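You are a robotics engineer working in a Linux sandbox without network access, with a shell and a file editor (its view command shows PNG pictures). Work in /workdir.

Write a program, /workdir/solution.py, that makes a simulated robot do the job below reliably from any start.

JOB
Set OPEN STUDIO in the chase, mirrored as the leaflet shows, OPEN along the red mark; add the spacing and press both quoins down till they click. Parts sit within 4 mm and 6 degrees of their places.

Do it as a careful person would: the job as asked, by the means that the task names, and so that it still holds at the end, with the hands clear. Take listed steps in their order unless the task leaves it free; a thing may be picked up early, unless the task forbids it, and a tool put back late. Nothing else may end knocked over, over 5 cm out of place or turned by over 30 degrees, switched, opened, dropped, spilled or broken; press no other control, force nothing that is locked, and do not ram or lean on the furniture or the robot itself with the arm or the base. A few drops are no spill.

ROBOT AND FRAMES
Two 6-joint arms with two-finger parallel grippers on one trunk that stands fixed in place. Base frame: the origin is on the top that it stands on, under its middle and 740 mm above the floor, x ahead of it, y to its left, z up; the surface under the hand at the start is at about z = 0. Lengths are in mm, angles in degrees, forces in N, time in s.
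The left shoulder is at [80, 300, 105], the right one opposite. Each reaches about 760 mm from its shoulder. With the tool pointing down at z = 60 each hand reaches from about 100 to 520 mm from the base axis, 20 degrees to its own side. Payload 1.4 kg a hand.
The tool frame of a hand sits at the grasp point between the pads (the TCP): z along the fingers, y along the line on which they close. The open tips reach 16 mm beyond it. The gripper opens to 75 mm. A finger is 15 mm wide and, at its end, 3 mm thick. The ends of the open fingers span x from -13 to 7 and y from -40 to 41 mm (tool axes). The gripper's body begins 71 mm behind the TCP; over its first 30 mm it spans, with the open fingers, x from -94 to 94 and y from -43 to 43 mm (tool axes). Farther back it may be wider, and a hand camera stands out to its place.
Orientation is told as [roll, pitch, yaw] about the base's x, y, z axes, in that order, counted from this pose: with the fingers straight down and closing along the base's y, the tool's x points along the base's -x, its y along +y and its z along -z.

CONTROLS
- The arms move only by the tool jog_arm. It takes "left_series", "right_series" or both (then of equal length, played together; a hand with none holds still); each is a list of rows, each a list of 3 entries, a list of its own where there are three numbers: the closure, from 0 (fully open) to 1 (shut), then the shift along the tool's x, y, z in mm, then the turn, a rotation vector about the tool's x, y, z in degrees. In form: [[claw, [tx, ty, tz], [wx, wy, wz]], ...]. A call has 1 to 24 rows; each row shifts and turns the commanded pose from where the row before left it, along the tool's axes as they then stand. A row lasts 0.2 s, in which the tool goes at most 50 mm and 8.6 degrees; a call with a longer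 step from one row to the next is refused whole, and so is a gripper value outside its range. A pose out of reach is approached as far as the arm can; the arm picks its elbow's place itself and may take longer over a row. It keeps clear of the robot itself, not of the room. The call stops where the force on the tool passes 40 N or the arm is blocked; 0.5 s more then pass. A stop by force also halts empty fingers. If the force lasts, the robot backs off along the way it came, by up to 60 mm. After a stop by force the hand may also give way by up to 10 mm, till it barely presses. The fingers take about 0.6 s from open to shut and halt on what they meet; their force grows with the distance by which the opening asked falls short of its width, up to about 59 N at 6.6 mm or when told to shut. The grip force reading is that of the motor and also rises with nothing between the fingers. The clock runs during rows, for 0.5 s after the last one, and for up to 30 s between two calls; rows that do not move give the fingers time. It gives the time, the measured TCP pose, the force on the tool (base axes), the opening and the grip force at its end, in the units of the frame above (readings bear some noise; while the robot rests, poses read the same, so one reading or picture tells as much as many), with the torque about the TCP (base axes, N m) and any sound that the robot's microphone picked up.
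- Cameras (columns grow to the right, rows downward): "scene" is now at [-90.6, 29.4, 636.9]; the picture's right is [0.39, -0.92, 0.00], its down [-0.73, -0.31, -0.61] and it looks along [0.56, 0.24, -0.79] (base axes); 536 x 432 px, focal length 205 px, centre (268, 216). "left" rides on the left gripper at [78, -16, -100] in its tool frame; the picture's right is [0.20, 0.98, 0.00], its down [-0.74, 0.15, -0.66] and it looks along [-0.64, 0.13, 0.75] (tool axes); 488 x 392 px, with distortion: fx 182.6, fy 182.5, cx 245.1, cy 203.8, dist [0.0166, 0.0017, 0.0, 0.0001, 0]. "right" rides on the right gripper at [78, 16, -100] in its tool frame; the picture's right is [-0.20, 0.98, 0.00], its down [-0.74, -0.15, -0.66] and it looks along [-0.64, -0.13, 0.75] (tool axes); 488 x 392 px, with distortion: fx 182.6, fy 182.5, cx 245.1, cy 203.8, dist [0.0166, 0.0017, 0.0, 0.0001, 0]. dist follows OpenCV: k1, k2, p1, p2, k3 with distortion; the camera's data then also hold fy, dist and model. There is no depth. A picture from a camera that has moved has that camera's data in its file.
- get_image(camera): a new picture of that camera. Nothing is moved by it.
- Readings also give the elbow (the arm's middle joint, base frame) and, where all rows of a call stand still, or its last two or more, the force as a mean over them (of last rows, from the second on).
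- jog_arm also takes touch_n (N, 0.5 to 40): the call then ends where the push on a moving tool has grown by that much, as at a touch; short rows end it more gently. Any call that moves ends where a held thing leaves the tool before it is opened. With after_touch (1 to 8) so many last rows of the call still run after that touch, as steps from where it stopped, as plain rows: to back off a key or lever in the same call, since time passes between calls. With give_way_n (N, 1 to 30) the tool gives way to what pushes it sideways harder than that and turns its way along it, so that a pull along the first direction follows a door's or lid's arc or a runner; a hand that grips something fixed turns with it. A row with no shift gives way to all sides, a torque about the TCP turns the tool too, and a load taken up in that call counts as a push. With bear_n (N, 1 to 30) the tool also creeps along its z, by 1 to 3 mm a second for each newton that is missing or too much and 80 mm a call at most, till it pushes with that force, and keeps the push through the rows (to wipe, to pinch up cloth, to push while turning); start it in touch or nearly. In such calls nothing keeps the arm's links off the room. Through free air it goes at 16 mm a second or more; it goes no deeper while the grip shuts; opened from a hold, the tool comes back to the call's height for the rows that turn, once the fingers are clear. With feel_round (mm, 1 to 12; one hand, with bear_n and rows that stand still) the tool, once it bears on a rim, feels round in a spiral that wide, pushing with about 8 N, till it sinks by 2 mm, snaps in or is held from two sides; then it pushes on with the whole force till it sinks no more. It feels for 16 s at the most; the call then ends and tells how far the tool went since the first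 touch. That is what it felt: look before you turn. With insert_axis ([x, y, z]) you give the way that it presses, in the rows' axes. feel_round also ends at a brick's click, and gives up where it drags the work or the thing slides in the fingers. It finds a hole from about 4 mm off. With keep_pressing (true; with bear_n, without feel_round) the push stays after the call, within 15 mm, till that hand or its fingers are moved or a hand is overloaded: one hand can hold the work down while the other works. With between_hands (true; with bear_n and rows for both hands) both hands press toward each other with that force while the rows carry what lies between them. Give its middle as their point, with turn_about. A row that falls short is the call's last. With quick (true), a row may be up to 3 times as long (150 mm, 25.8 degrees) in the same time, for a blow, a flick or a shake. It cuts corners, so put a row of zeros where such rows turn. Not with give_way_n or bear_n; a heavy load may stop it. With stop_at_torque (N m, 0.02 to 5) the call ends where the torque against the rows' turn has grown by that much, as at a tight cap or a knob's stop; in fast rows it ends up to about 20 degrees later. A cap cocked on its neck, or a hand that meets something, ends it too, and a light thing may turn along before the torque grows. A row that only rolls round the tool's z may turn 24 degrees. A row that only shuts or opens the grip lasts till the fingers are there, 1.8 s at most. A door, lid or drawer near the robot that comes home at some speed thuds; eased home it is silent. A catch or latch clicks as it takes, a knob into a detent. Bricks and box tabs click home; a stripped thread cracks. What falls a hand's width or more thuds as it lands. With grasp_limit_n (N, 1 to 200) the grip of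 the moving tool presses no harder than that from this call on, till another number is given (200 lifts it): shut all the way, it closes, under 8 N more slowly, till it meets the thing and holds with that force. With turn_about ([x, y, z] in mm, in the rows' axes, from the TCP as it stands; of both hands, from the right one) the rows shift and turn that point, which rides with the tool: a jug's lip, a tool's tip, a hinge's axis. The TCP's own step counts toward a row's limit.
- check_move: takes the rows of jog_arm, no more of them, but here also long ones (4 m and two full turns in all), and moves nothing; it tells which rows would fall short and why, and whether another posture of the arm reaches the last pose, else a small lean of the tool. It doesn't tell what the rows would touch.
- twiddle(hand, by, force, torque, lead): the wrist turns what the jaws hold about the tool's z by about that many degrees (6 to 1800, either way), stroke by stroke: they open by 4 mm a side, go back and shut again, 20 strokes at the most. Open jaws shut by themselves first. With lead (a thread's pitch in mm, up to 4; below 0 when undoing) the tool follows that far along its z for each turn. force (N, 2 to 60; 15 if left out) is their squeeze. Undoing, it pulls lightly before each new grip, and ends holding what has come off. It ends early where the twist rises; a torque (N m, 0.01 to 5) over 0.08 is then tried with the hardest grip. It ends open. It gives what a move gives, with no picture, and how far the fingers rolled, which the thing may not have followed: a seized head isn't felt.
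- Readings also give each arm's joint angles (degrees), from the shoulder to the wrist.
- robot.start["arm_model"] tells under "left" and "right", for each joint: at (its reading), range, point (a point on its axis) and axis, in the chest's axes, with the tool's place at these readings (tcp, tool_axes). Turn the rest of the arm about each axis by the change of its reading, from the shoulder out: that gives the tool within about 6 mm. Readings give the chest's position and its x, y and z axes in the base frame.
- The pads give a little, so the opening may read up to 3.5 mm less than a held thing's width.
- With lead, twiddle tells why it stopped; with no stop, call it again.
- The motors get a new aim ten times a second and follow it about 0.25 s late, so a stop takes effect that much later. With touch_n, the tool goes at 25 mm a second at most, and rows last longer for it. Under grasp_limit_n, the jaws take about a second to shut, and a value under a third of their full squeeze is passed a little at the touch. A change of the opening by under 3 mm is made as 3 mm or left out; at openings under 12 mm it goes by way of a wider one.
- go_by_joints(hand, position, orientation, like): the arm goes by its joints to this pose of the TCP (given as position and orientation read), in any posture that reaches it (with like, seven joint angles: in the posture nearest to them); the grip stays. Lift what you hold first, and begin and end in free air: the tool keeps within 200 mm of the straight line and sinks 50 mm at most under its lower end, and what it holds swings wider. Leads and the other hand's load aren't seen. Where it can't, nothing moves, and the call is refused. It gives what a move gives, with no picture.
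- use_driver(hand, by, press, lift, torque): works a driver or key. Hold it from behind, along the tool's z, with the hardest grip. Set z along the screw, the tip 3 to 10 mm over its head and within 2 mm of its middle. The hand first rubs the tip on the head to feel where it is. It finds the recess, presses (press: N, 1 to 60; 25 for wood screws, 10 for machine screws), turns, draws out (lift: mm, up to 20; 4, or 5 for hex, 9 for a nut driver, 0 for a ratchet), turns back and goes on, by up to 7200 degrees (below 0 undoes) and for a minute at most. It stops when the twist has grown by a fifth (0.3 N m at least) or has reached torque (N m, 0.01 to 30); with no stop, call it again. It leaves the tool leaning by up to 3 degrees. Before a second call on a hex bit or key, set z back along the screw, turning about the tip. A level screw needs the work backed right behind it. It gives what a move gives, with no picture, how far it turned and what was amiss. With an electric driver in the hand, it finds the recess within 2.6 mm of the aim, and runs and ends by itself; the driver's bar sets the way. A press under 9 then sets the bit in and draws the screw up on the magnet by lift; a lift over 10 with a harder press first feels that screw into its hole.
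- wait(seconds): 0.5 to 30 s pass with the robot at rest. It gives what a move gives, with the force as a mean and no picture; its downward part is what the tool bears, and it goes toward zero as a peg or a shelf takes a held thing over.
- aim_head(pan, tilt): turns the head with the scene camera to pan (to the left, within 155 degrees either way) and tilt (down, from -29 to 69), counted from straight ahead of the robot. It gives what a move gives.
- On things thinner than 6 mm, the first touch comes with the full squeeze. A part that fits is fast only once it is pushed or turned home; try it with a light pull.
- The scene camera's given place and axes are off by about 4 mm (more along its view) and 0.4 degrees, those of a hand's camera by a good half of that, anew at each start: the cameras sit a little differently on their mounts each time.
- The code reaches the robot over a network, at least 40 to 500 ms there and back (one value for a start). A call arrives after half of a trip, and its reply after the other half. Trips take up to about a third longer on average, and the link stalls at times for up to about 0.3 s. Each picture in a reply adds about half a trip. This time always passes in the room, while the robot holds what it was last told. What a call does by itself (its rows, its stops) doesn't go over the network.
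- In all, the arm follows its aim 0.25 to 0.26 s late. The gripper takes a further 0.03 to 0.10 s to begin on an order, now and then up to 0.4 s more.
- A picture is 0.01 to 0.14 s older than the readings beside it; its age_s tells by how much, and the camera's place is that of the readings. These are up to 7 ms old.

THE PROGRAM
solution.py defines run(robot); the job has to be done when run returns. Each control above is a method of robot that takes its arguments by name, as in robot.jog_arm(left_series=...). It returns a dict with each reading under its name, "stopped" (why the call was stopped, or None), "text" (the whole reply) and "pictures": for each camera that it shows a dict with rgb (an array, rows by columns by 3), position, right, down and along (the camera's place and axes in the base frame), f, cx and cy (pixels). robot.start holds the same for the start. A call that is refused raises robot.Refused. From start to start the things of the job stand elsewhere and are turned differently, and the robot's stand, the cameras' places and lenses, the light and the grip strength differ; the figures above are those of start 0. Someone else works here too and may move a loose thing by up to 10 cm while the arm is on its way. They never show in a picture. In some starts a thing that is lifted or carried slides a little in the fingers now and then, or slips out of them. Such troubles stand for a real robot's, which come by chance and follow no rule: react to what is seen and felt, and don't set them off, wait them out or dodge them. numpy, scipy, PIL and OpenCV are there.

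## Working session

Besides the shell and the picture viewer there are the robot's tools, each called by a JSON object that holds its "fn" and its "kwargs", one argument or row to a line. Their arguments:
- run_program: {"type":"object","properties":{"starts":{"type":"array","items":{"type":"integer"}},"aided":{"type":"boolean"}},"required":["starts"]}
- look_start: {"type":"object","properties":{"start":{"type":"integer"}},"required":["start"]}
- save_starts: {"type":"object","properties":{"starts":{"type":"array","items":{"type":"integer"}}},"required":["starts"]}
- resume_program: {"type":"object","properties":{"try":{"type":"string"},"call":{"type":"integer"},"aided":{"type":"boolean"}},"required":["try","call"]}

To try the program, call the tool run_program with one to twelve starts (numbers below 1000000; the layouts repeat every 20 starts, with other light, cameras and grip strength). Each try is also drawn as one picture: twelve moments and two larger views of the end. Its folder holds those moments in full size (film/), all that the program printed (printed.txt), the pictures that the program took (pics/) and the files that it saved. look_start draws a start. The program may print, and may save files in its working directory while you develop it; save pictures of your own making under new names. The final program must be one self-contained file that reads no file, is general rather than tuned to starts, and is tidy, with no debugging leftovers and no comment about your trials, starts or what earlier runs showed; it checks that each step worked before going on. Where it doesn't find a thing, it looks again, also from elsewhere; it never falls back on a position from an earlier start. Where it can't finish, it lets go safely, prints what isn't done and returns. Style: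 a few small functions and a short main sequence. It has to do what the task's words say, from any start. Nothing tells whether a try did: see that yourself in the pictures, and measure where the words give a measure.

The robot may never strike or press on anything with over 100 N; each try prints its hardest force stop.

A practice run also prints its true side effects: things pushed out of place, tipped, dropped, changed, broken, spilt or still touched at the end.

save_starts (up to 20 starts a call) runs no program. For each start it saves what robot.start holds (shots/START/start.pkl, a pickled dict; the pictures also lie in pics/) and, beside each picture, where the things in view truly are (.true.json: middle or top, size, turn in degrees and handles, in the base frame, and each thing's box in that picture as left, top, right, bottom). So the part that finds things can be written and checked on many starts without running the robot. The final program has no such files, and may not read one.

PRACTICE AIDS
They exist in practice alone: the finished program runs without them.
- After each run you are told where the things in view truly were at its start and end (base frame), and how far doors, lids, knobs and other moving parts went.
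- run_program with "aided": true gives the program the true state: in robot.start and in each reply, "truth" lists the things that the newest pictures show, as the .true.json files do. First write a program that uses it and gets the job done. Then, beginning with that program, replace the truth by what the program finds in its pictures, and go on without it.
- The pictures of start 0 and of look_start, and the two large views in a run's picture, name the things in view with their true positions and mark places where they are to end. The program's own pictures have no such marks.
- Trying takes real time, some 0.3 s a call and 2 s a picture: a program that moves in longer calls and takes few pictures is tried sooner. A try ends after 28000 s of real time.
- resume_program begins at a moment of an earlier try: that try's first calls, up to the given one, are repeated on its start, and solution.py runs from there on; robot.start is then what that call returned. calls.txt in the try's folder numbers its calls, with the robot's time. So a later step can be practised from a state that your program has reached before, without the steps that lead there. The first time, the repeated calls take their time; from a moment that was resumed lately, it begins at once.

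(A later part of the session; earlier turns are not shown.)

View /workdir/tmp/m.png

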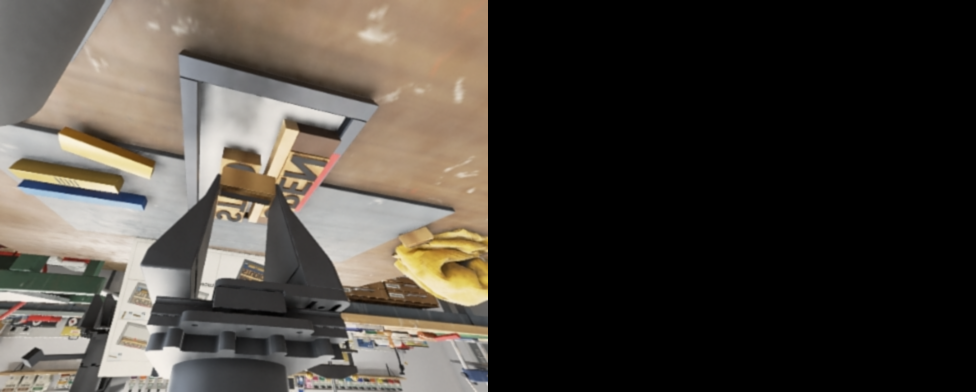

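```bash
cd /workdir; ls; wc -l src/*.py; cat dev/mk.sh; ls runs | tail -20
```

```text
dev
log.txt
pics
runs
shots
solution.py
src
src_v1
start0
tmp
  259 src/s1.py
  283 src/s2.py
  355 src/s3.py
   94 src/s4.py
   80 src/s5.py
  138 src/s6.py
   97 src/s7.py
  239 src/s8.py
   54 src/s9.py
 1599 total
#!/bin/bash
cd /workdir; cat src/s*.py "$@" > solution.py; python -m pyflakes solution.py 2>/dev/null; python -c "import solution"
013_start13
013_start14
013_start15
013_start19
013_start2
013_start3
013_start5
013_start6
013_start8
013_start9
014_start4
015_start4
015_start7
016_start9
017_start9
018_start9
019_start0
019_start19
019_start2
019_start9
```

```bash
cd /workdir; cat src/s1*.py src/s2*.py
```

```text
"""Sets OPEN STUDIO in the chase, adds the spacing and presses both quoins home.

The left arm does the work. Things are found by fitting models of them to the pictures, and
the same pictures calibrate the arm. Lengths are in mm, angles in degrees, poses are 4x4.
"""
import itertools
import re
from collections import Counter
from contextlib import suppress

import cv2
import numpy as np
from numpy.lib.stride_tricks import sliding_window_view
from scipy.ndimage import gaussian_filter1d, map_coordinates
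from scipy.optimize import minimize

cv2.setNumThreads(1)


class Trouble(Exception):
    """A step did not work."""


class NoWay(Trouble):
    """The hand can't get to a pose without touching something."""


# ---------------------------------------------------------------- poses

X, Y, Z = range(3)
norm = np.linalg.norm


def shift(x=0, y=0, z=0):
    T = np.tile(np.eye(4), np.broadcast(x, y, z).shape + (1, 1))
    T[..., X, 3], T[..., Y, 3], T[..., Z, 3] = x, y, z
    return T


def spin(axis, degrees):
    a, i, j = np.radians(degrees), (axis + 1) % 3, (axis + 2) % 3
    T = np.tile(np.eye(4), np.shape(a) + (1, 1))
    T[..., i, i] = T[..., j, j] = np.cos(a)
    T[..., j, i], T[..., i, j] = np.sin(a), -np.sin(a)
    return T


def twist(d):
    """The pose that a shift d[:3] and a rotation vector d[3:] make."""
    T = shift(*d[:3])
    T[:3, :3] = cv2.Rodrigues(np.radians(np.array(d[3:], float)))[0]
    return T


def untwist(T):
    R = T[:3, :3]
    w = np.array([R[2, 1] - R[1, 2], R[0, 2] - R[2, 0], R[1, 0] - R[0, 1]]) / 2
    return np.r_[T[:3, 3], w * np.degrees(np.arctan2(norm(w), (R.trace() - 1) / 2)) / (norm(w) + 1e-12)]


def between(A, B):
    """B as seen from A."""
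    return np.linalg.inv(A) @ B


def carry(T, points):
    return np.asarray(points, float) @ np.swapaxes(T[..., :3, :3], -1, -2) + (T[:3, 3] if T.ndim == 2 else T[..., None, :3, 3])


def adjoint(T):
    """Turns a small motion of a frame into that of T, which rides on the frame."""
    R = T[:3, :3].T
    return np.block([[R, np.radians(R @ np.cross(np.eye(3), T[:3, 3]).T)], [np.zeros((3, 3)), R]])


def grid(*axes):
    return np.stack(np.meshgrid(*axes, indexing="ij"), -1).astype(float)


# ---------------------------------------------------------------- the left arm and its hand

SHOULDER, WRIST_TO_TCP = np.array([60, 300, 105]), np.array([44, 0, 166.3])
OFFSET, UPPER_ARM, FOREARM, WRIST, BEND = 20, 264, 252.2, 73.9, 13.76
JOINT_LOW, JOINT_HIGH = np.array([-140, -80, 22, -86, -84, -115]), np.array([140, 110, 165, 86, 84, 115])
DOWN = spin(Y, 180)
TIP, WIDEST = 16, 75
# A finger at several heights: z, the x of its back edge, its thickness. Its front lies at x = 6.5.
FINGER = np.array([(TIP, -7, 2.5), (10, -11, 3.3), (5, -14.5, 4.3), (-5, -22, 6), (-15, -29, 8.2), (-30, -39, 15),
                   (-52, -55, 23), (-70, -55, 24)])


def forward(q):
    q = np.moveaxis(q, -1, 0)
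    return (shift(*SHOULDER) @ spin(Z, q[0]) @ shift(OFFSET) @ spin(Y, q[1]) @ shift(z=UPPER_ARM)
            @ spin(Y, q[2] - BEND) @ shift(z=FOREARM) @ spin(Y, q[3] + BEND) @ shift(z=WRIST)
            @ spin(X, q[4]) @ spin(Z, q[5]) @ shift(*WRIST_TO_TCP))


def backward(T):
    """The joint angles for a pose of the tool; out of reach the elbow comes out straight."""
    x, y, z = np.moveaxis(T[..., :3, 3] - T[..., :3, :3] @ WRIST_TO_TCP - SHOULDER, -1, 0)
    azimuth = np.arctan2(y, x)
    M = spin(Z, -np.degrees(azimuth)) @ T
    pitch = np.arctan2(M[..., 0, 2], M[..., 2, 2]) % (2 * np.pi)
    r, z = np.hypot(x, y) - OFFSET - WRIST * np.sin(pitch), z - WRIST * np.cos(pitch)
    elbow = np.arccos(np.clip((r * r + z * z - UPPER_ARM ** 2 - FOREARM ** 2) / (2 * UPPER_ARM * FOREARM), -1, 1))
    shoulder = np.arctan2(r, z) - np.arctan2(FOREARM * np.sin(elbow), UPPER_ARM + FOREARM * np.cos(elbow))
    elbow = elbow + np.radians(BEND)
    return np.degrees(np.stack([azimuth, shoulder, elbow, pitch - shoulder - elbow, -np.arcsin(M[..., 1, 2]),
                                np.arctan2(M[..., 1, 0], M[..., 1, 1])], -1))


def read_pose(reply):
    roll, pitch, yaw = reply["left_orientation"]
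    return shift(*reply["left_position"]) @ spin(Z, yaw) @ spin(Y, pitch) @ spin(X, roll) @ DOWN


def finger_points(opening, side):
    return np.array([(x, side * (opening / 2 + y), z) for z, back, thick in FINGER
                     for x in np.linspace(back, 6.5, 3) for y in (0, thick)])


class Calibration:
    """Where the tool truly is for given motor angles: joint offsets and small shifts of base and tool."""
    MEAN = np.r_[np.zeros(10), -0.9, np.zeros(7)]
    SIGMA = np.r_[1, 1, 1.5, 4, 3, 3, 20, 8, 12, .4, .4, .1, 1.5, 1.5, 1.5, .3, .3, .3]

    def __init__(self, values=MEAN):
        self.values = values
        self.base, self.tool = twist(values[6:12]), twist(values[12:])

    def pose(self, q):
        return self.base @ forward(q + self.values[:6]) @ self.tool

    def joints(self, T):
        return backward(between(self.base, T) @ np.linalg.inv(self.tool)) - self.values[:6]

    def slack(self, T):
        """Degrees left to the nearest joint limit; below 0 where the pose is out of reach."""
        q = self.joints(T)
        return np.min([np.minimum(a - JOINT_LOW, JOINT_HIGH - a).min(-1) for a in (q, backward(T))], 0)


# ---------------------------------------------------------------- models of the things

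# Colours of a face that looks up and of one that looks sideways in the shade.
PAINT = {"floor": [(175, 175, 178)] * 2, "steel": [(112, 113, 117), (52, 54, 57)], "red": [(185, 88, 83)] * 2,
         "board": [(120, 120, 120), (75, 75, 75)], "table": [(130, 105, 83)] * 2, "paper": [(200, 198, 180)] * 2,
         "wood": [(178, 148, 95), (115, 84, 48)], "ink": [(72, 69, 66), (45, 42, 38)],
         "brass": [(200, 180, 100), (95, 70, 30)], "rib": [(140, 128, 80), (50, 40, 22)],
         "blank": [(132, 102, 82), (70, 54, 43)], "reglet": [(190, 178, 150), (115, 92, 64)],
         "blue": [(90, 128, 176), (28, 42, 68)]}
BOARD_TOP, FLOOR, WALL, INSIDE = 9, 4.6, 16, (85, 66)


def shades(paint):
    """The colours of an upward and a sideways face, with the latter in the shade and in the light."""
    top, side = np.array(PAINT[paint], "f")
    return np.r_[top, top], np.r_[side, .3 * side + .65 * top]


def rectangle(a, b, x=0, y=0):
    return [(x - a, y - b), (x + a, y - b), (x + a, y + b), (x - a, y + b)]


def arc(x, y, a, b, start, end, n=9, squareness=1):
    t = np.radians(np.linspace(start, end, n))
    u, v = (np.sign(w) * np.abs(w) ** squareness for w in (np.cos(t), np.sin(t)))
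    return list(zip(x + a * u, y + b * v))


def edge_points(lines, step=2):
    """Rows of a point and a direction along straight lines."""
    rows = []
    for a, b in np.array(lines, float):
        n = max(1, round(norm(b - a) / step))
        rows += [np.r_[a + (b - a) * (i + .5) / n, (b - a) / norm(b - a)] for i in range(n)]
    return np.array(rows)


def ring(polygon, z):
    return [((*a, z), (*b, z)) for a, b in zip(polygon, polygon[1:] + polygon[:1])]


class Shape:
    """Painted boxes, the edges worth looking for, and flat marks at one level."""

    def __init__(self, boxes, lines, marks=(), level=0, ink="ink", step=2):
        self.boxes = [(np.array(lo, float), np.array(hi, float), shades(paint)) for lo, hi, paint in boxes]
        self.edges = edge_points(lines + [line for mark in marks for line in ring(mark, level)], step)
        self.half = np.max([hi for _, hi, _ in self.boxes], 0)
        self.radius, self.level, self.ink, self.mask = norm(self.half) + 3, level, shades(ink), None
        if marks:
            self.half[Z] = max(self.half[Z], level)
            self.mask = np.zeros((self.half[[Y, X]] * 16).astype(int) + 3, np.uint8)
            cv2.fillPoly(self.mask, [((mark + self.half[:2]) * 8 + 1.5).astype(np.int32) for mark in map(np.array, marks)], 1)
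        self.solids = [(lo, hi) for lo, hi, _ in self.boxes] if len(boxes) > 2 else [(-self.half, self.half)]


def block(size, paint, marks=(), relief=0, taper=(0, 0), step=2, ink="ink"):
    """A box about its middle, with marks standing out of its top and a foot narrowed by the taper."""
    a, b, c = np.array(size) / 2
    c0, c1, fa, fb = -c + 5 * any(taper), c - relief, a - taper[X], b - taper[Y]
    boxes = [((-a, -b, c0), (a, b, c1), paint)] + any(taper) * [((-fa, -fb, -c), (fa, fb, c0), paint)]
    lines = ring(rectangle(fa, fb), -c) + ring(rectangle(a, b), c1) + [((*p, c0), (*p, c1)) for p in rectangle(a, b)]
    ends = [(p, q) for p, q in lines if p[X] == q[X]] * 2 * bool(40 < a < 100)
    return Shape(boxes, lines + ends, marks, c, ink, step)


def chase_shape(a=99, b=80):
    u, v = INSIDE
    walls = [((-a, -b, 0), (-u, b, WALL)), ((u, -b, 0), (a, b, WALL)), ((-a, -b, 0), (a, -v, WALL)), ((-a, v, 0), (a, b, WALL))]
    lines = ring(rectangle(u, v), FLOOR) + ring(rectangle(u + .3, v + .3), WALL) + ring(rectangle(a, b), WALL) + ring(rectangle(a, b), 0)
    return Shape([((-u, -v, 0), (u, v, FLOOR), "floor")] + [(*wall, "steel") for wall in walls], lines,
                 [rectangle(50, 4.8, 0, 73.8)], WALL + .2, "red", 3)


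# Each letter's block width and its outlines as printed; on the block they are mirrored.
H, K = 18.7, 12.5
LETTERS = {
    "I": (13, [rectangle(3.2, H)]),
    "T": (25, [[(-10.5, H), (10.5, H), (10.5, K), (3.2, K), (3.2, -H), (-3.2, -H), (-3.2, K), (-10.5, K)]]),
    "E": (24, [[(-10, H), (10, H), (10, K), (-3.5, K), (-3.5, 3.2), (7, 3.2), (7, -3.2), (-3.5, -3.2), (-3.5, -K),
                (10, -K), (10, -H), (-10, -H)]]),
    "N": (31, [[(-13.5, H), (-6.3, H), (7, -6), (7, H), (13.5, H), (13.5, -H), (6.3, -H), (-7, 6), (-7, -H), (-13.5, -H)]]),
    "O": (30, [arc(0, 0, 13, H, 0, 345, 24, .85), arc(0, 0, 6.7, K, 0, 340, 18, .85)]),
    "D": (28, [[(-12, -H), (-12, H)] + arc(-2, 0, 14, H, 90, -90, 13, .85),
               [(-5.5, -K), (-5.5, K)] + arc(-2, 0, 7.8, K, 90, -90, 11, .85)]),
    "P": (27, [[(-5, -4.6), (-5, -H), (-11.5, -H), (-11.5, H)] + arc(0, 7, 11.5, 11.7, 90, -90),
               [(-5, 1.6), (-5, K)] + arc(0, 7, 5.2, 5.5, 90, -90, 7)]),
    "U": (29, [[(-12.5, H)] + arc(0, -7, 12.5, 11.7, 180, 360) + [(12.5, H), (6, H)] + arc(0, -7, 6, 5.5, 360, 180, 7) + [(-6, H)]]),
    "S": (26, [arc(0, 8, 11, 10.7, 12, 250, 11) + arc(0, -8, 4.6, 4.5, 70, -168, 8) + arc(0, -8, 11, 10.7, -168, 70, 11)
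               + arc(0, 8, 4.6, 4.5, 250, 12, 8)])}
RIBS = [rectangle(.5, 5.5, x) for x in (-10, -5, 0, 5, 10)]
SHAPES = {name: block((width, 42, 23), "wood", [[(-x, y) for x, y in line] for line in lines], 2.5)
          for name, (width, lines) in LETTERS.items()}
SHAPES.update({"blank": block((20, 42, 18), "blank"), "reglet": block((153, 13, 18), "reglet"),
               "blue bar": block((153, 17, 18), "blue"),
               "long quoin": block((110, 16, 21), "brass", RIBS, .4, (0, 2), ink="rib"),
               "short quoin": block((85, 16, 21), "brass", RIBS, .4, (0, 2), ink="rib"),
               "chase": chase_shape(), "board": block((640, 272, BOARD_TOP), "board", step=8),
               "leaflet": block((420, 2, 297), "paper", step=10), "table": block((4000, 4000, 2), "table", step=4000)})


class Thing:
    """A model at the pose T; score tells how much of its outline the pictures last confirmed."""

    def __init__(self, kind, T, gauged=False):
        self.kind, self.shape, self.T, self.gauged, self.score = kind, SHAPES[kind], T, gauged, 0

    def at(self, T):
        return Thing(self.kind, T, self.gauged)

    @property
    def place(self):
        return self.T[:3, 3]


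TABLE = Thing("table", shift(z=-1))


# ---------------------------------------------------------------- fitting models to pictures

CHANNELS = np.array([[.45, .45, .45], [1, 0, -1], [-1, 2, -1]], "f").T
STEP, SPAN, GRAIN = .5, 5, .012
WINDOW = np.exp(-.5 * (np.arange(-SPAN, SPAN + 1) / 3.5) ** 2).astype("f")


def sample(image, uv, mode=cv2.INTER_LINEAR):
    shape = uv.shape[:-1] + image.shape[2:]
    if not uv.size:
        return np.zeros(shape, image.dtype)
    uv = uv.astype("f").reshape(len(uv), -1, 2)
    return cv2.remap(image, uv[..., 0], uv[..., 1], mode).reshape(shape)


class View:
    """A picture and its camera's pose T; a hand's picture also knows the motor angles q."""

    def __init__(self, picture, T=None, q=None):
        if T is None:
            T = shift(*picture["position"])
            u, _, v = np.linalg.svd(np.array([picture["right"], picture["down"], picture["along"]]).T)
            T[:3, :3] = u @ v
        self.T, self.q, self.rgb = T, q, cv2.GaussianBlur(picture["rgb"].astype("f"), (0, 0), .5)
        self.focal = np.array([picture["f"], picture.get("fy", picture["f"])])
        self.centre, self.bend = np.array([picture["cx"], picture["cy"]]), picture.get("dist", (0, 0))
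        self.colours = self.rgb @ CHANNELS
        self.free = np.pad(np.ones(np.array(self.rgb.shape[:2]) - 4, np.uint8), 2)

    def hide_hand(self, tool, opening):
        hand = np.zeros_like(self.free)
        for side in (-1, 1):
            uv = self.project(carry(tool, finger_points(opening, side)))[0]
            cv2.fillConvexPoly(hand, cv2.convexHull(uv.round().astype(np.int32)), 1)
        hand[int(self.project(carry(tool, [6.5, 0, -45]))[0][1]):] = 1
        self.free &= 1 - cv2.dilate(hand, np.ones((5, 5), np.uint8))

    def hide(self, thing):
        uv = grid(*[np.arange(0, n, 4) + 1.5 for n in self.free.shape])[..., ::-1]
        clear = cast(self.T[:3, 3], self.rays(uv).reshape(-1, 3), [thing])[0].reshape(uv.shape[:2]) > 1e8
        self.free &= cv2.resize(cv2.erode(clear.astype(np.uint8), None), self.free.shape[::-1])

    def stretch(self, xy):
        r2 = np.minimum((xy * xy).sum(-1, keepdims=True), 9)
        return 1 + self.bend[0] * r2 + self.bend[1] * r2 * r2

    def project(self, points):
        P = (points - self.T[:3, 3]) @ self.T[:3, :3]
        xy = P[..., :2] / np.maximum(P[..., 2:], 1)
        return self.centre + self.focal * xy * self.stretch(xy), P[..., 2]

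    def rays(self, uv):
        xy = seen = (uv - self.centre) / self.focal
        for _ in range(3):
            xy = seen / self.stretch(xy)
        return np.concatenate([xy, np.ones_like(xy[..., :1])], -1) @ self.T[:3, :3].T

    def shows(self, points):
        uv, depth = self.project(points)
        return (depth > 20) & (sample(self.free, uv, cv2.INTER_NEAREST) > 0)

    def merit(self, thing):
        """How large and how whole a thing appears."""
        sight = self.T[:3, 3] - thing.place
        whole = self.shows(carry(thing.T, grid([-1, 0, 1], [-1, 0, 1], [1]).reshape(-1, 3) * thing.shape.half)).mean()
        return whole ** 3 * self.focal[0] * max(sight[Z], 0) / (sight @ sight)


def cast(eye, rays, things):
    """The depth met along each ray, and the colour in the shade and in the light."""
    depth, colour = np.full(len(rays), 1e9, "f"), np.zeros((len(rays), 6), "f")
    unit = rays / norm(rays, axis=1, keepdims=True)
    for thing in things:
        shape, middle, R = thing.shape, thing.place - eye, thing.T[:3, :3]
        gap = middle @ middle - shape.radius ** 2
        near = np.flatnonzero(unit @ middle > (np.sqrt(gap) if gap > 0 else -np.inf))
        if not len(near):
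            continue
        start, way = -middle @ R, (R.T @ rays[near].T + 1e-9).astype("f")
        for lo, hi, (top, side) in shape.boxes:
            t0, t1 = ((corner - start).astype("f")[:, None] / way for corner in (lo, hi))
            entry = np.minimum(t0, t1)
            t = entry.max(0)
            hit = (t > 0) & (t < np.maximum(t0, t1).min(0)) & (t < depth[near])
            depth[near[hit]] = t[hit]
            colour[near[hit]] = (side + np.abs(R[Z, :, None]) * (top - side))[entry[:, hit].argmax(0)]
        if shape.mask is not None and start[Z] > shape.level:
            t = (shape.level - start[Z]) / way[Z]
            cell = (start[:2] + (t * way[:2]).T + shape.half[:2]) * 8 + 1.5
            cell = np.clip(cell, 0, np.array(shape.mask.shape[::-1]) - 1).astype(int)
            hit = (shape.mask[cell[:, Y], cell[:, X]] > 0) & (t > 0) & (t < depth[near] + .01)
            depth[near[hit]], colour[near[hit]] = t[hit], shape.ink[1] + abs(R[Z, Z]) * (shape.ink[0] - shape.ink[1])
    return depth, colour.reshape(-1, 2, 3)


class Outline:
    """The edge points of a thing that a view shows, and the colour steps expected across them."""

    def __init__(self, view, thing, scene):
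        self.view, self.thing, eye = view, thing, view.T[:3, 3]
        scene = [thing] + [other for other in scene if other is not thing]
        edges = thing.shape.edges[view.shows(carry(thing.T, thing.shape.edges[:, :3]))]
        rays = carry(thing.T, edges[:, :3]) - eye
        length = norm(rays, axis=1)
        self.edges = edges[cast(eye, rays / length[:, None], scene)[0] > length - 1]
        across = self.place(np.arange(-SPAN - 4, SPAN + 4) + .5)
        colours = cast(eye, view.rays(across).reshape(-1, 3), scene)[1].reshape(*across.shape[:2], 2, 3) @ CHANNELS
        colours = gaussian_filter1d(colours, .95 / STEP, axis=1, mode="nearest")[:, 3:-3]
        self.steps = np.diff(colours, axis=1) / (colours[..., :1].mean(1, keepdims=True) + 25) / STEP
        self.power = np.einsum("ntlc,t->nl", self.steps ** 2, WINDOW)

    def place(self, offsets):
        """Pixels across each edge point; notes its weight and how it moves with the thing."""
        T = self.thing.T
        points = carry(T, self.edges[:, :3])
        uv = self.view.project(points)[0]
        flow = (self.view.project(points[:, None] + .1 * T[:3, :3].T)[0] - uv[:, None]) * 10
        along = np.einsum("nk,nkj->nj", self.edges[:, 3:], flow)
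        size = norm(along, axis=1) + 1e-9
        normal = along[:, ::-1] * (1, -1) / size[:, None]
        moves = np.einsum("nkj,nj->nk", flow, normal)
        self.weight, self.moves = np.minimum(size, 1), np.c_[moves, np.radians(np.cross(self.edges[:, :3], moves))]
        return uv[:, None] + normal[:, None] * (offsets * STEP)[:, None]

    def likeness(self, reach):
        """How well the picture matches each edge point, at every shift across it up to reach pixels."""
        k = round(reach / STEP)
        across = self.place(np.arange(-SPAN - 1 - k, SPAN + 1 + k) + .5)
        colours = sample(self.view.colours, across)
        light = sliding_window_view(colours[..., 0], 2 * SPAN + 2, axis=1).mean(-1) + 25
        steps = np.diff(colours, axis=1) / STEP
        windows = sliding_window_view(steps, 2 * SPAN + 1, axis=1)
        both = np.array([np.einsum("ndct,ntc->nd", windows, self.steps[:, :, i] * WINDOW[:, None]) for i in (0, 1)]) / light
        seen = sliding_window_view((steps ** 2).sum(2), 2 * SPAN + 1, axis=1) @ WINDOW / light ** 2
        free = sample(self.view.free, across[:, SPAN:-SPAN - 1], cv2.INTER_NEAREST)
        return (2 * both / (self.power.T[..., None] + seen + GRAIN)).max(0) * free, np.arange(-k, k + 1) * STEP

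    def pull(self, scale):
        """Normal equations of the motion of the thing that lays its edges on the picture's."""
        likeness, offsets = self.likeness(2.5 * scale)
        votes = np.maximum(likeness, 0) ** 6 * np.exp(-.5 * (offsets / scale) ** 2) + 1e-9
        votes /= votes.sum(1, keepdims=True)
        miss, strength = votes @ offsets, np.maximum((votes * likeness).sum(1), 0)
        weight = self.weight * strength ** 2 / (scale ** 2 + (miss / .6) ** 2)
        return self.moves.T @ (self.moves * weight[:, None]), self.moves.T @ (weight * miss) * 1.2

    def tally(self):
        """How much of the outline the picture confirms, and how much there is to confirm."""
        likeness = self.likeness(STEP)[0].max(1).clip(0)
        return np.array([likeness @ self.weight, (self.power / (self.power + GRAIN)).max(1) @ self.weight])


def fit(thing, views, scene, sigma, axes=np.eye(4), scales=(4, 3, 3, 2, 2, 1.5, 1, 1, 1)):
    """Moves a thing onto its edges, by about sigma (along and about the axes) at most; gives its score."""
    first, turn = thing.T, np.kron(np.eye(2), between(axes, thing.T)[:3, :3])
    prior = turn.T @ np.diag(1 / np.square(sigma)) @ turn
    for i, scale in enumerate(scales):
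        if i % 3 == 0:
            outlines = [Outline(view, thing, scene) for view in views]
        pulls = [outline.pull(scale) for outline in outlines]
        thing.known = sum((H for H, _ in pulls), np.zeros((6, 6)))
        pull = sum(b for _, b in pulls) - prior @ untwist(between(first, thing.T))
        thing.T = thing.T @ twist(np.linalg.solve(thing.known + prior, pull))
    thing.confirmed, thing.expected = sum((outline.tally() for outline in outlines), np.array([0, 2.]))
    thing.score = thing.confirmed / thing.expected
    return thing.score


def slopes(colours):
    """A plan view's colour gradients along both axes, strong ones levelled."""
    colours = cv2.GaussianBlur(colours, (0, 0), 1)
    x, y = (cv2.Sobel(colours, -1, i, 1 - i) / (colours[..., :1] + 25) for i in (0, 1))
    size = np.sqrt((x * x + y * y).sum(2, keepdims=True) + .3)
    return x / size, y / size


def search(view, guesses, reach, cell, ground):
    """Slides each guess up to reach over a plan view of the picture; gives them back, best first."""
    eye, middle = view.T[:3, 3], guesses[0].place + (0, 0, 10)
    k, m = int(reach / cell), int(max(guess.shape.radius for guess in guesses) / cell) + 8
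    plan = middle + grid(*[np.arange(-k - m, k + m + 1) * cell] * 2, [0])[:, :, 0]
    shown = cv2.erode(view.shows(plan).astype("f"), np.ones((5, 5)))[..., None]
    seen = [s * shown for s in slopes(sample(view.colours, view.project(plan)[0]))]
    energy = sum(s * s for s in seen).sum(2)
    rays = plan[k:k + 2 * m + 1, k:k + 2 * m + 1] - eye
    found = []
    for guess in guesses:
        depth, colour = cast(eye, rays.reshape(-1, 3), [guess])
        colour[depth > 1e8] = PAINT[ground][0]
        body = cv2.dilate((depth < 1e8).reshape(rays.shape[:2]).astype(np.uint8), np.ones((5, 5)))
        x, y, w, h = cv2.boundingRect(body)
        model = [s[y:y + h, x:x + w] for s in slopes(colour[:, 0].reshape(rays.shape) @ CHANNELS)]
        area = np.s_[y:y + h + 2 * k, x:x + w + 2 * k]
        both = sum(cv2.matchTemplate(s[area], t, cv2.TM_CCORR) for s, t in zip(seen, model))
        clutter = cv2.matchTemplate(energy[area], body[y:y + h, x:x + w].astype("f"), cv2.TM_CCORR)
        score = 2 * both / (sum((t * t).sum() for t in model) + clutter + 10)
        i, j = np.unravel_index(score.argmax(), score.shape)
        found.append(guess.at(shift((i - k) * cell, (j - k) * cell) @ guess.T))
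        found[-1].score = score[i, j]
    return sorted(found, key=lambda thing: -thing.score)


def finger_mount(views, mount, opening):
    """The camera's pose in the tool frame, set right by the fingers' outline in the views."""
    slope = [norm(np.dstack([cv2.Sobel(view.rgb, -1, i, 1 - i) for i in (0, 1)]), axis=2) for view in views]
    outline = np.median([s / (s + 150) for s in slope], 0)
    ridge = [(6.5, thick, z) for z, _, thick in FINGER[1:-1]]
    lines = [((-8.2, 0, 14), (-38.1, 0, -28))] * 2 + [((-4, .5, 17.1), (3, .5, 17.1))] * 4 + list(zip(ridge, ridge[1:]))
    points = edge_points(lines)[:, :3] + (0, opening / 2, 0)
    points, view, d = np.r_[points, points * (1, -1, 1)], views[0], np.zeros(3)
    for blur in (3, 1.5, .7):
        image = cv2.GaussianBlur(outline, (0, 0), blur)
        d = minimize(lambda d: -map_coordinates(image, view.project(carry(view.T @ np.linalg.inv(mount), points - d))[0].T[::-1], order=1).mean(),
                     d, method="Nelder-Mead", options={"initial_simplex": d + np.eye(4, 3) * blur, "xatol": .03}).x
    return shift(*d) @ mount


def swing_onto(view, things, scene, pivot):
    """Turns a badly known camera about a pivot till the things' outlines fall on the picture's."""
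    outlines = [Outline(view, thing, scene) for thing in things]
    likeness = np.vstack([np.maximum(o.likeness(30)[0], 0) ** 2 * o.weight[:, None] for o in outlines])
    moves = np.vstack([-o.moves @ adjoint(between(pivot, o.thing.T))[:, 3:] for o in outlines])
    if len(moves):
        turns = grid(*[np.arange(-7.2, 7.3, .8)] * 3).reshape(-1, 3)
        columns = np.clip(np.round((turns @ moves.T + 30) / STEP), 0, likeness.shape[1] - 1).astype(int)
        score = cv2.dilate(likeness.astype("f"), np.ones((1, 11)))[np.arange(len(moves)), columns].sum(1)
        view.T = pivot @ twist(np.r_[0, 0, 0, turns[score.argmax()]]) @ between(pivot, view.T)


def align(view, things, scene, sigma, scales):
    """Moves a camera, by about sigma at most, till the things' outlines fall on the picture's."""
    first, prior = view.T, np.diag(1 / np.square(sigma))
    for i, scale in enumerate(scales):
        if i % 3 == 0:
            outlines = [Outline(view, thing, scene) for thing in things]
        A, b = prior, -prior @ untwist(between(first, view.T))
        for outline in outlines:
            (H, pull), J = outline.pull(scale), -adjoint(between(view.T, outline.thing.T))
            A, b = A + J.T @ H @ J, b + J.T @ pull
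        view.T = view.T @ twist(np.linalg.solve(A, b))


def sightings(views, things, scene, scales):
    """Each thing's pose in each camera that shows it well, and how exactly it is known."""
    for (i, view), (j, thing) in itertools.product(enumerate(views), enumerate(things)):
        if view.merit(thing) > .25 or thing.kind in ("chase", "board"):
            seen, others = thing.at(thing.T), [other for other in scene if other is not thing]
            if fit(seen, [view], others, (4, 4, 4, 2, 2, 2), scales=scales) > .35 and seen.expected > 25:
                blur = np.diag(np.square([.3] * 3 + [10 / thing.shape.radius] * 3))
                yield i, j, between(view.T, seen.T), np.linalg.inv(3 * np.linalg.inv(seen.known + 1e-6 * np.eye(6)) + blur)


def calibrate(calibration, mount, views, things, scene, scales):
    """Adjusts the arm's calibration, the cameras and the things together to what the views show.

    Each thing is held to its pose `rest` by its `sigma`. The scene camera is views[0].
    """
    seen, n = list(sightings(views, things, scene, scales)), len(calibration.values)
    sigma = np.concatenate([calibration.SIGMA, [4, 4, 6, .4, .4, .4]] + [[.5] * 3 + [.12] * 3] * (len(views) - 1)
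                           + [thing.sigma for thing in things])
    x, poses = np.zeros(len(sigma)), [thing.rest for thing in things]
    x[:n] = calibration.values - calibration.MEAN
    for step in range(10):
        arms = [Calibration(calibration.MEAN + x[:n] + d) for d in np.eye(n + 1, n, -1) * 1e-3]
        nudges = [twist(d) for d in x[n:].reshape(-1, 6)]
        hands = [[arm.pose(view.q) @ mount for arm in arms] for view in views[1:]]
        levers = [np.zeros((6, n))] + [np.array([untwist(between(Ts[0], T)) for T in Ts[1:]]).T * 1e3 for Ts in hands]
        for view, T, nudge in zip(views, [views[0].given] + [Ts[0] for Ts in hands], nudges):
            view.T = T @ nudge
        for thing, T, nudge in zip(things, poses, nudges[len(views):]):
            thing.T = T @ nudge
        A, b = np.diag(1 / sigma ** 2), -x / sigma ** 2
        for i, j, T, known in seen:
            expected, J = between(views[i].T, things[j].T), np.zeros((6, len(x)))
            J[:, n + 6 * i:][:, :6], J[:, n + 6 * (len(views) + j):][:, :6] = -adjoint(expected), np.eye(6)
            J[:, :n] = -adjoint(expected) @ levers[i]
            miss = untwist(between(expected, T))
            weight = known / (1 + miss @ known @ miss / (12 + 5000 * .2 ** step))
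            A, b = A + J.T @ weight @ J, b + J.T @ weight @ miss
        x = x + np.linalg.solve(A, b)
    return arms[0]
```

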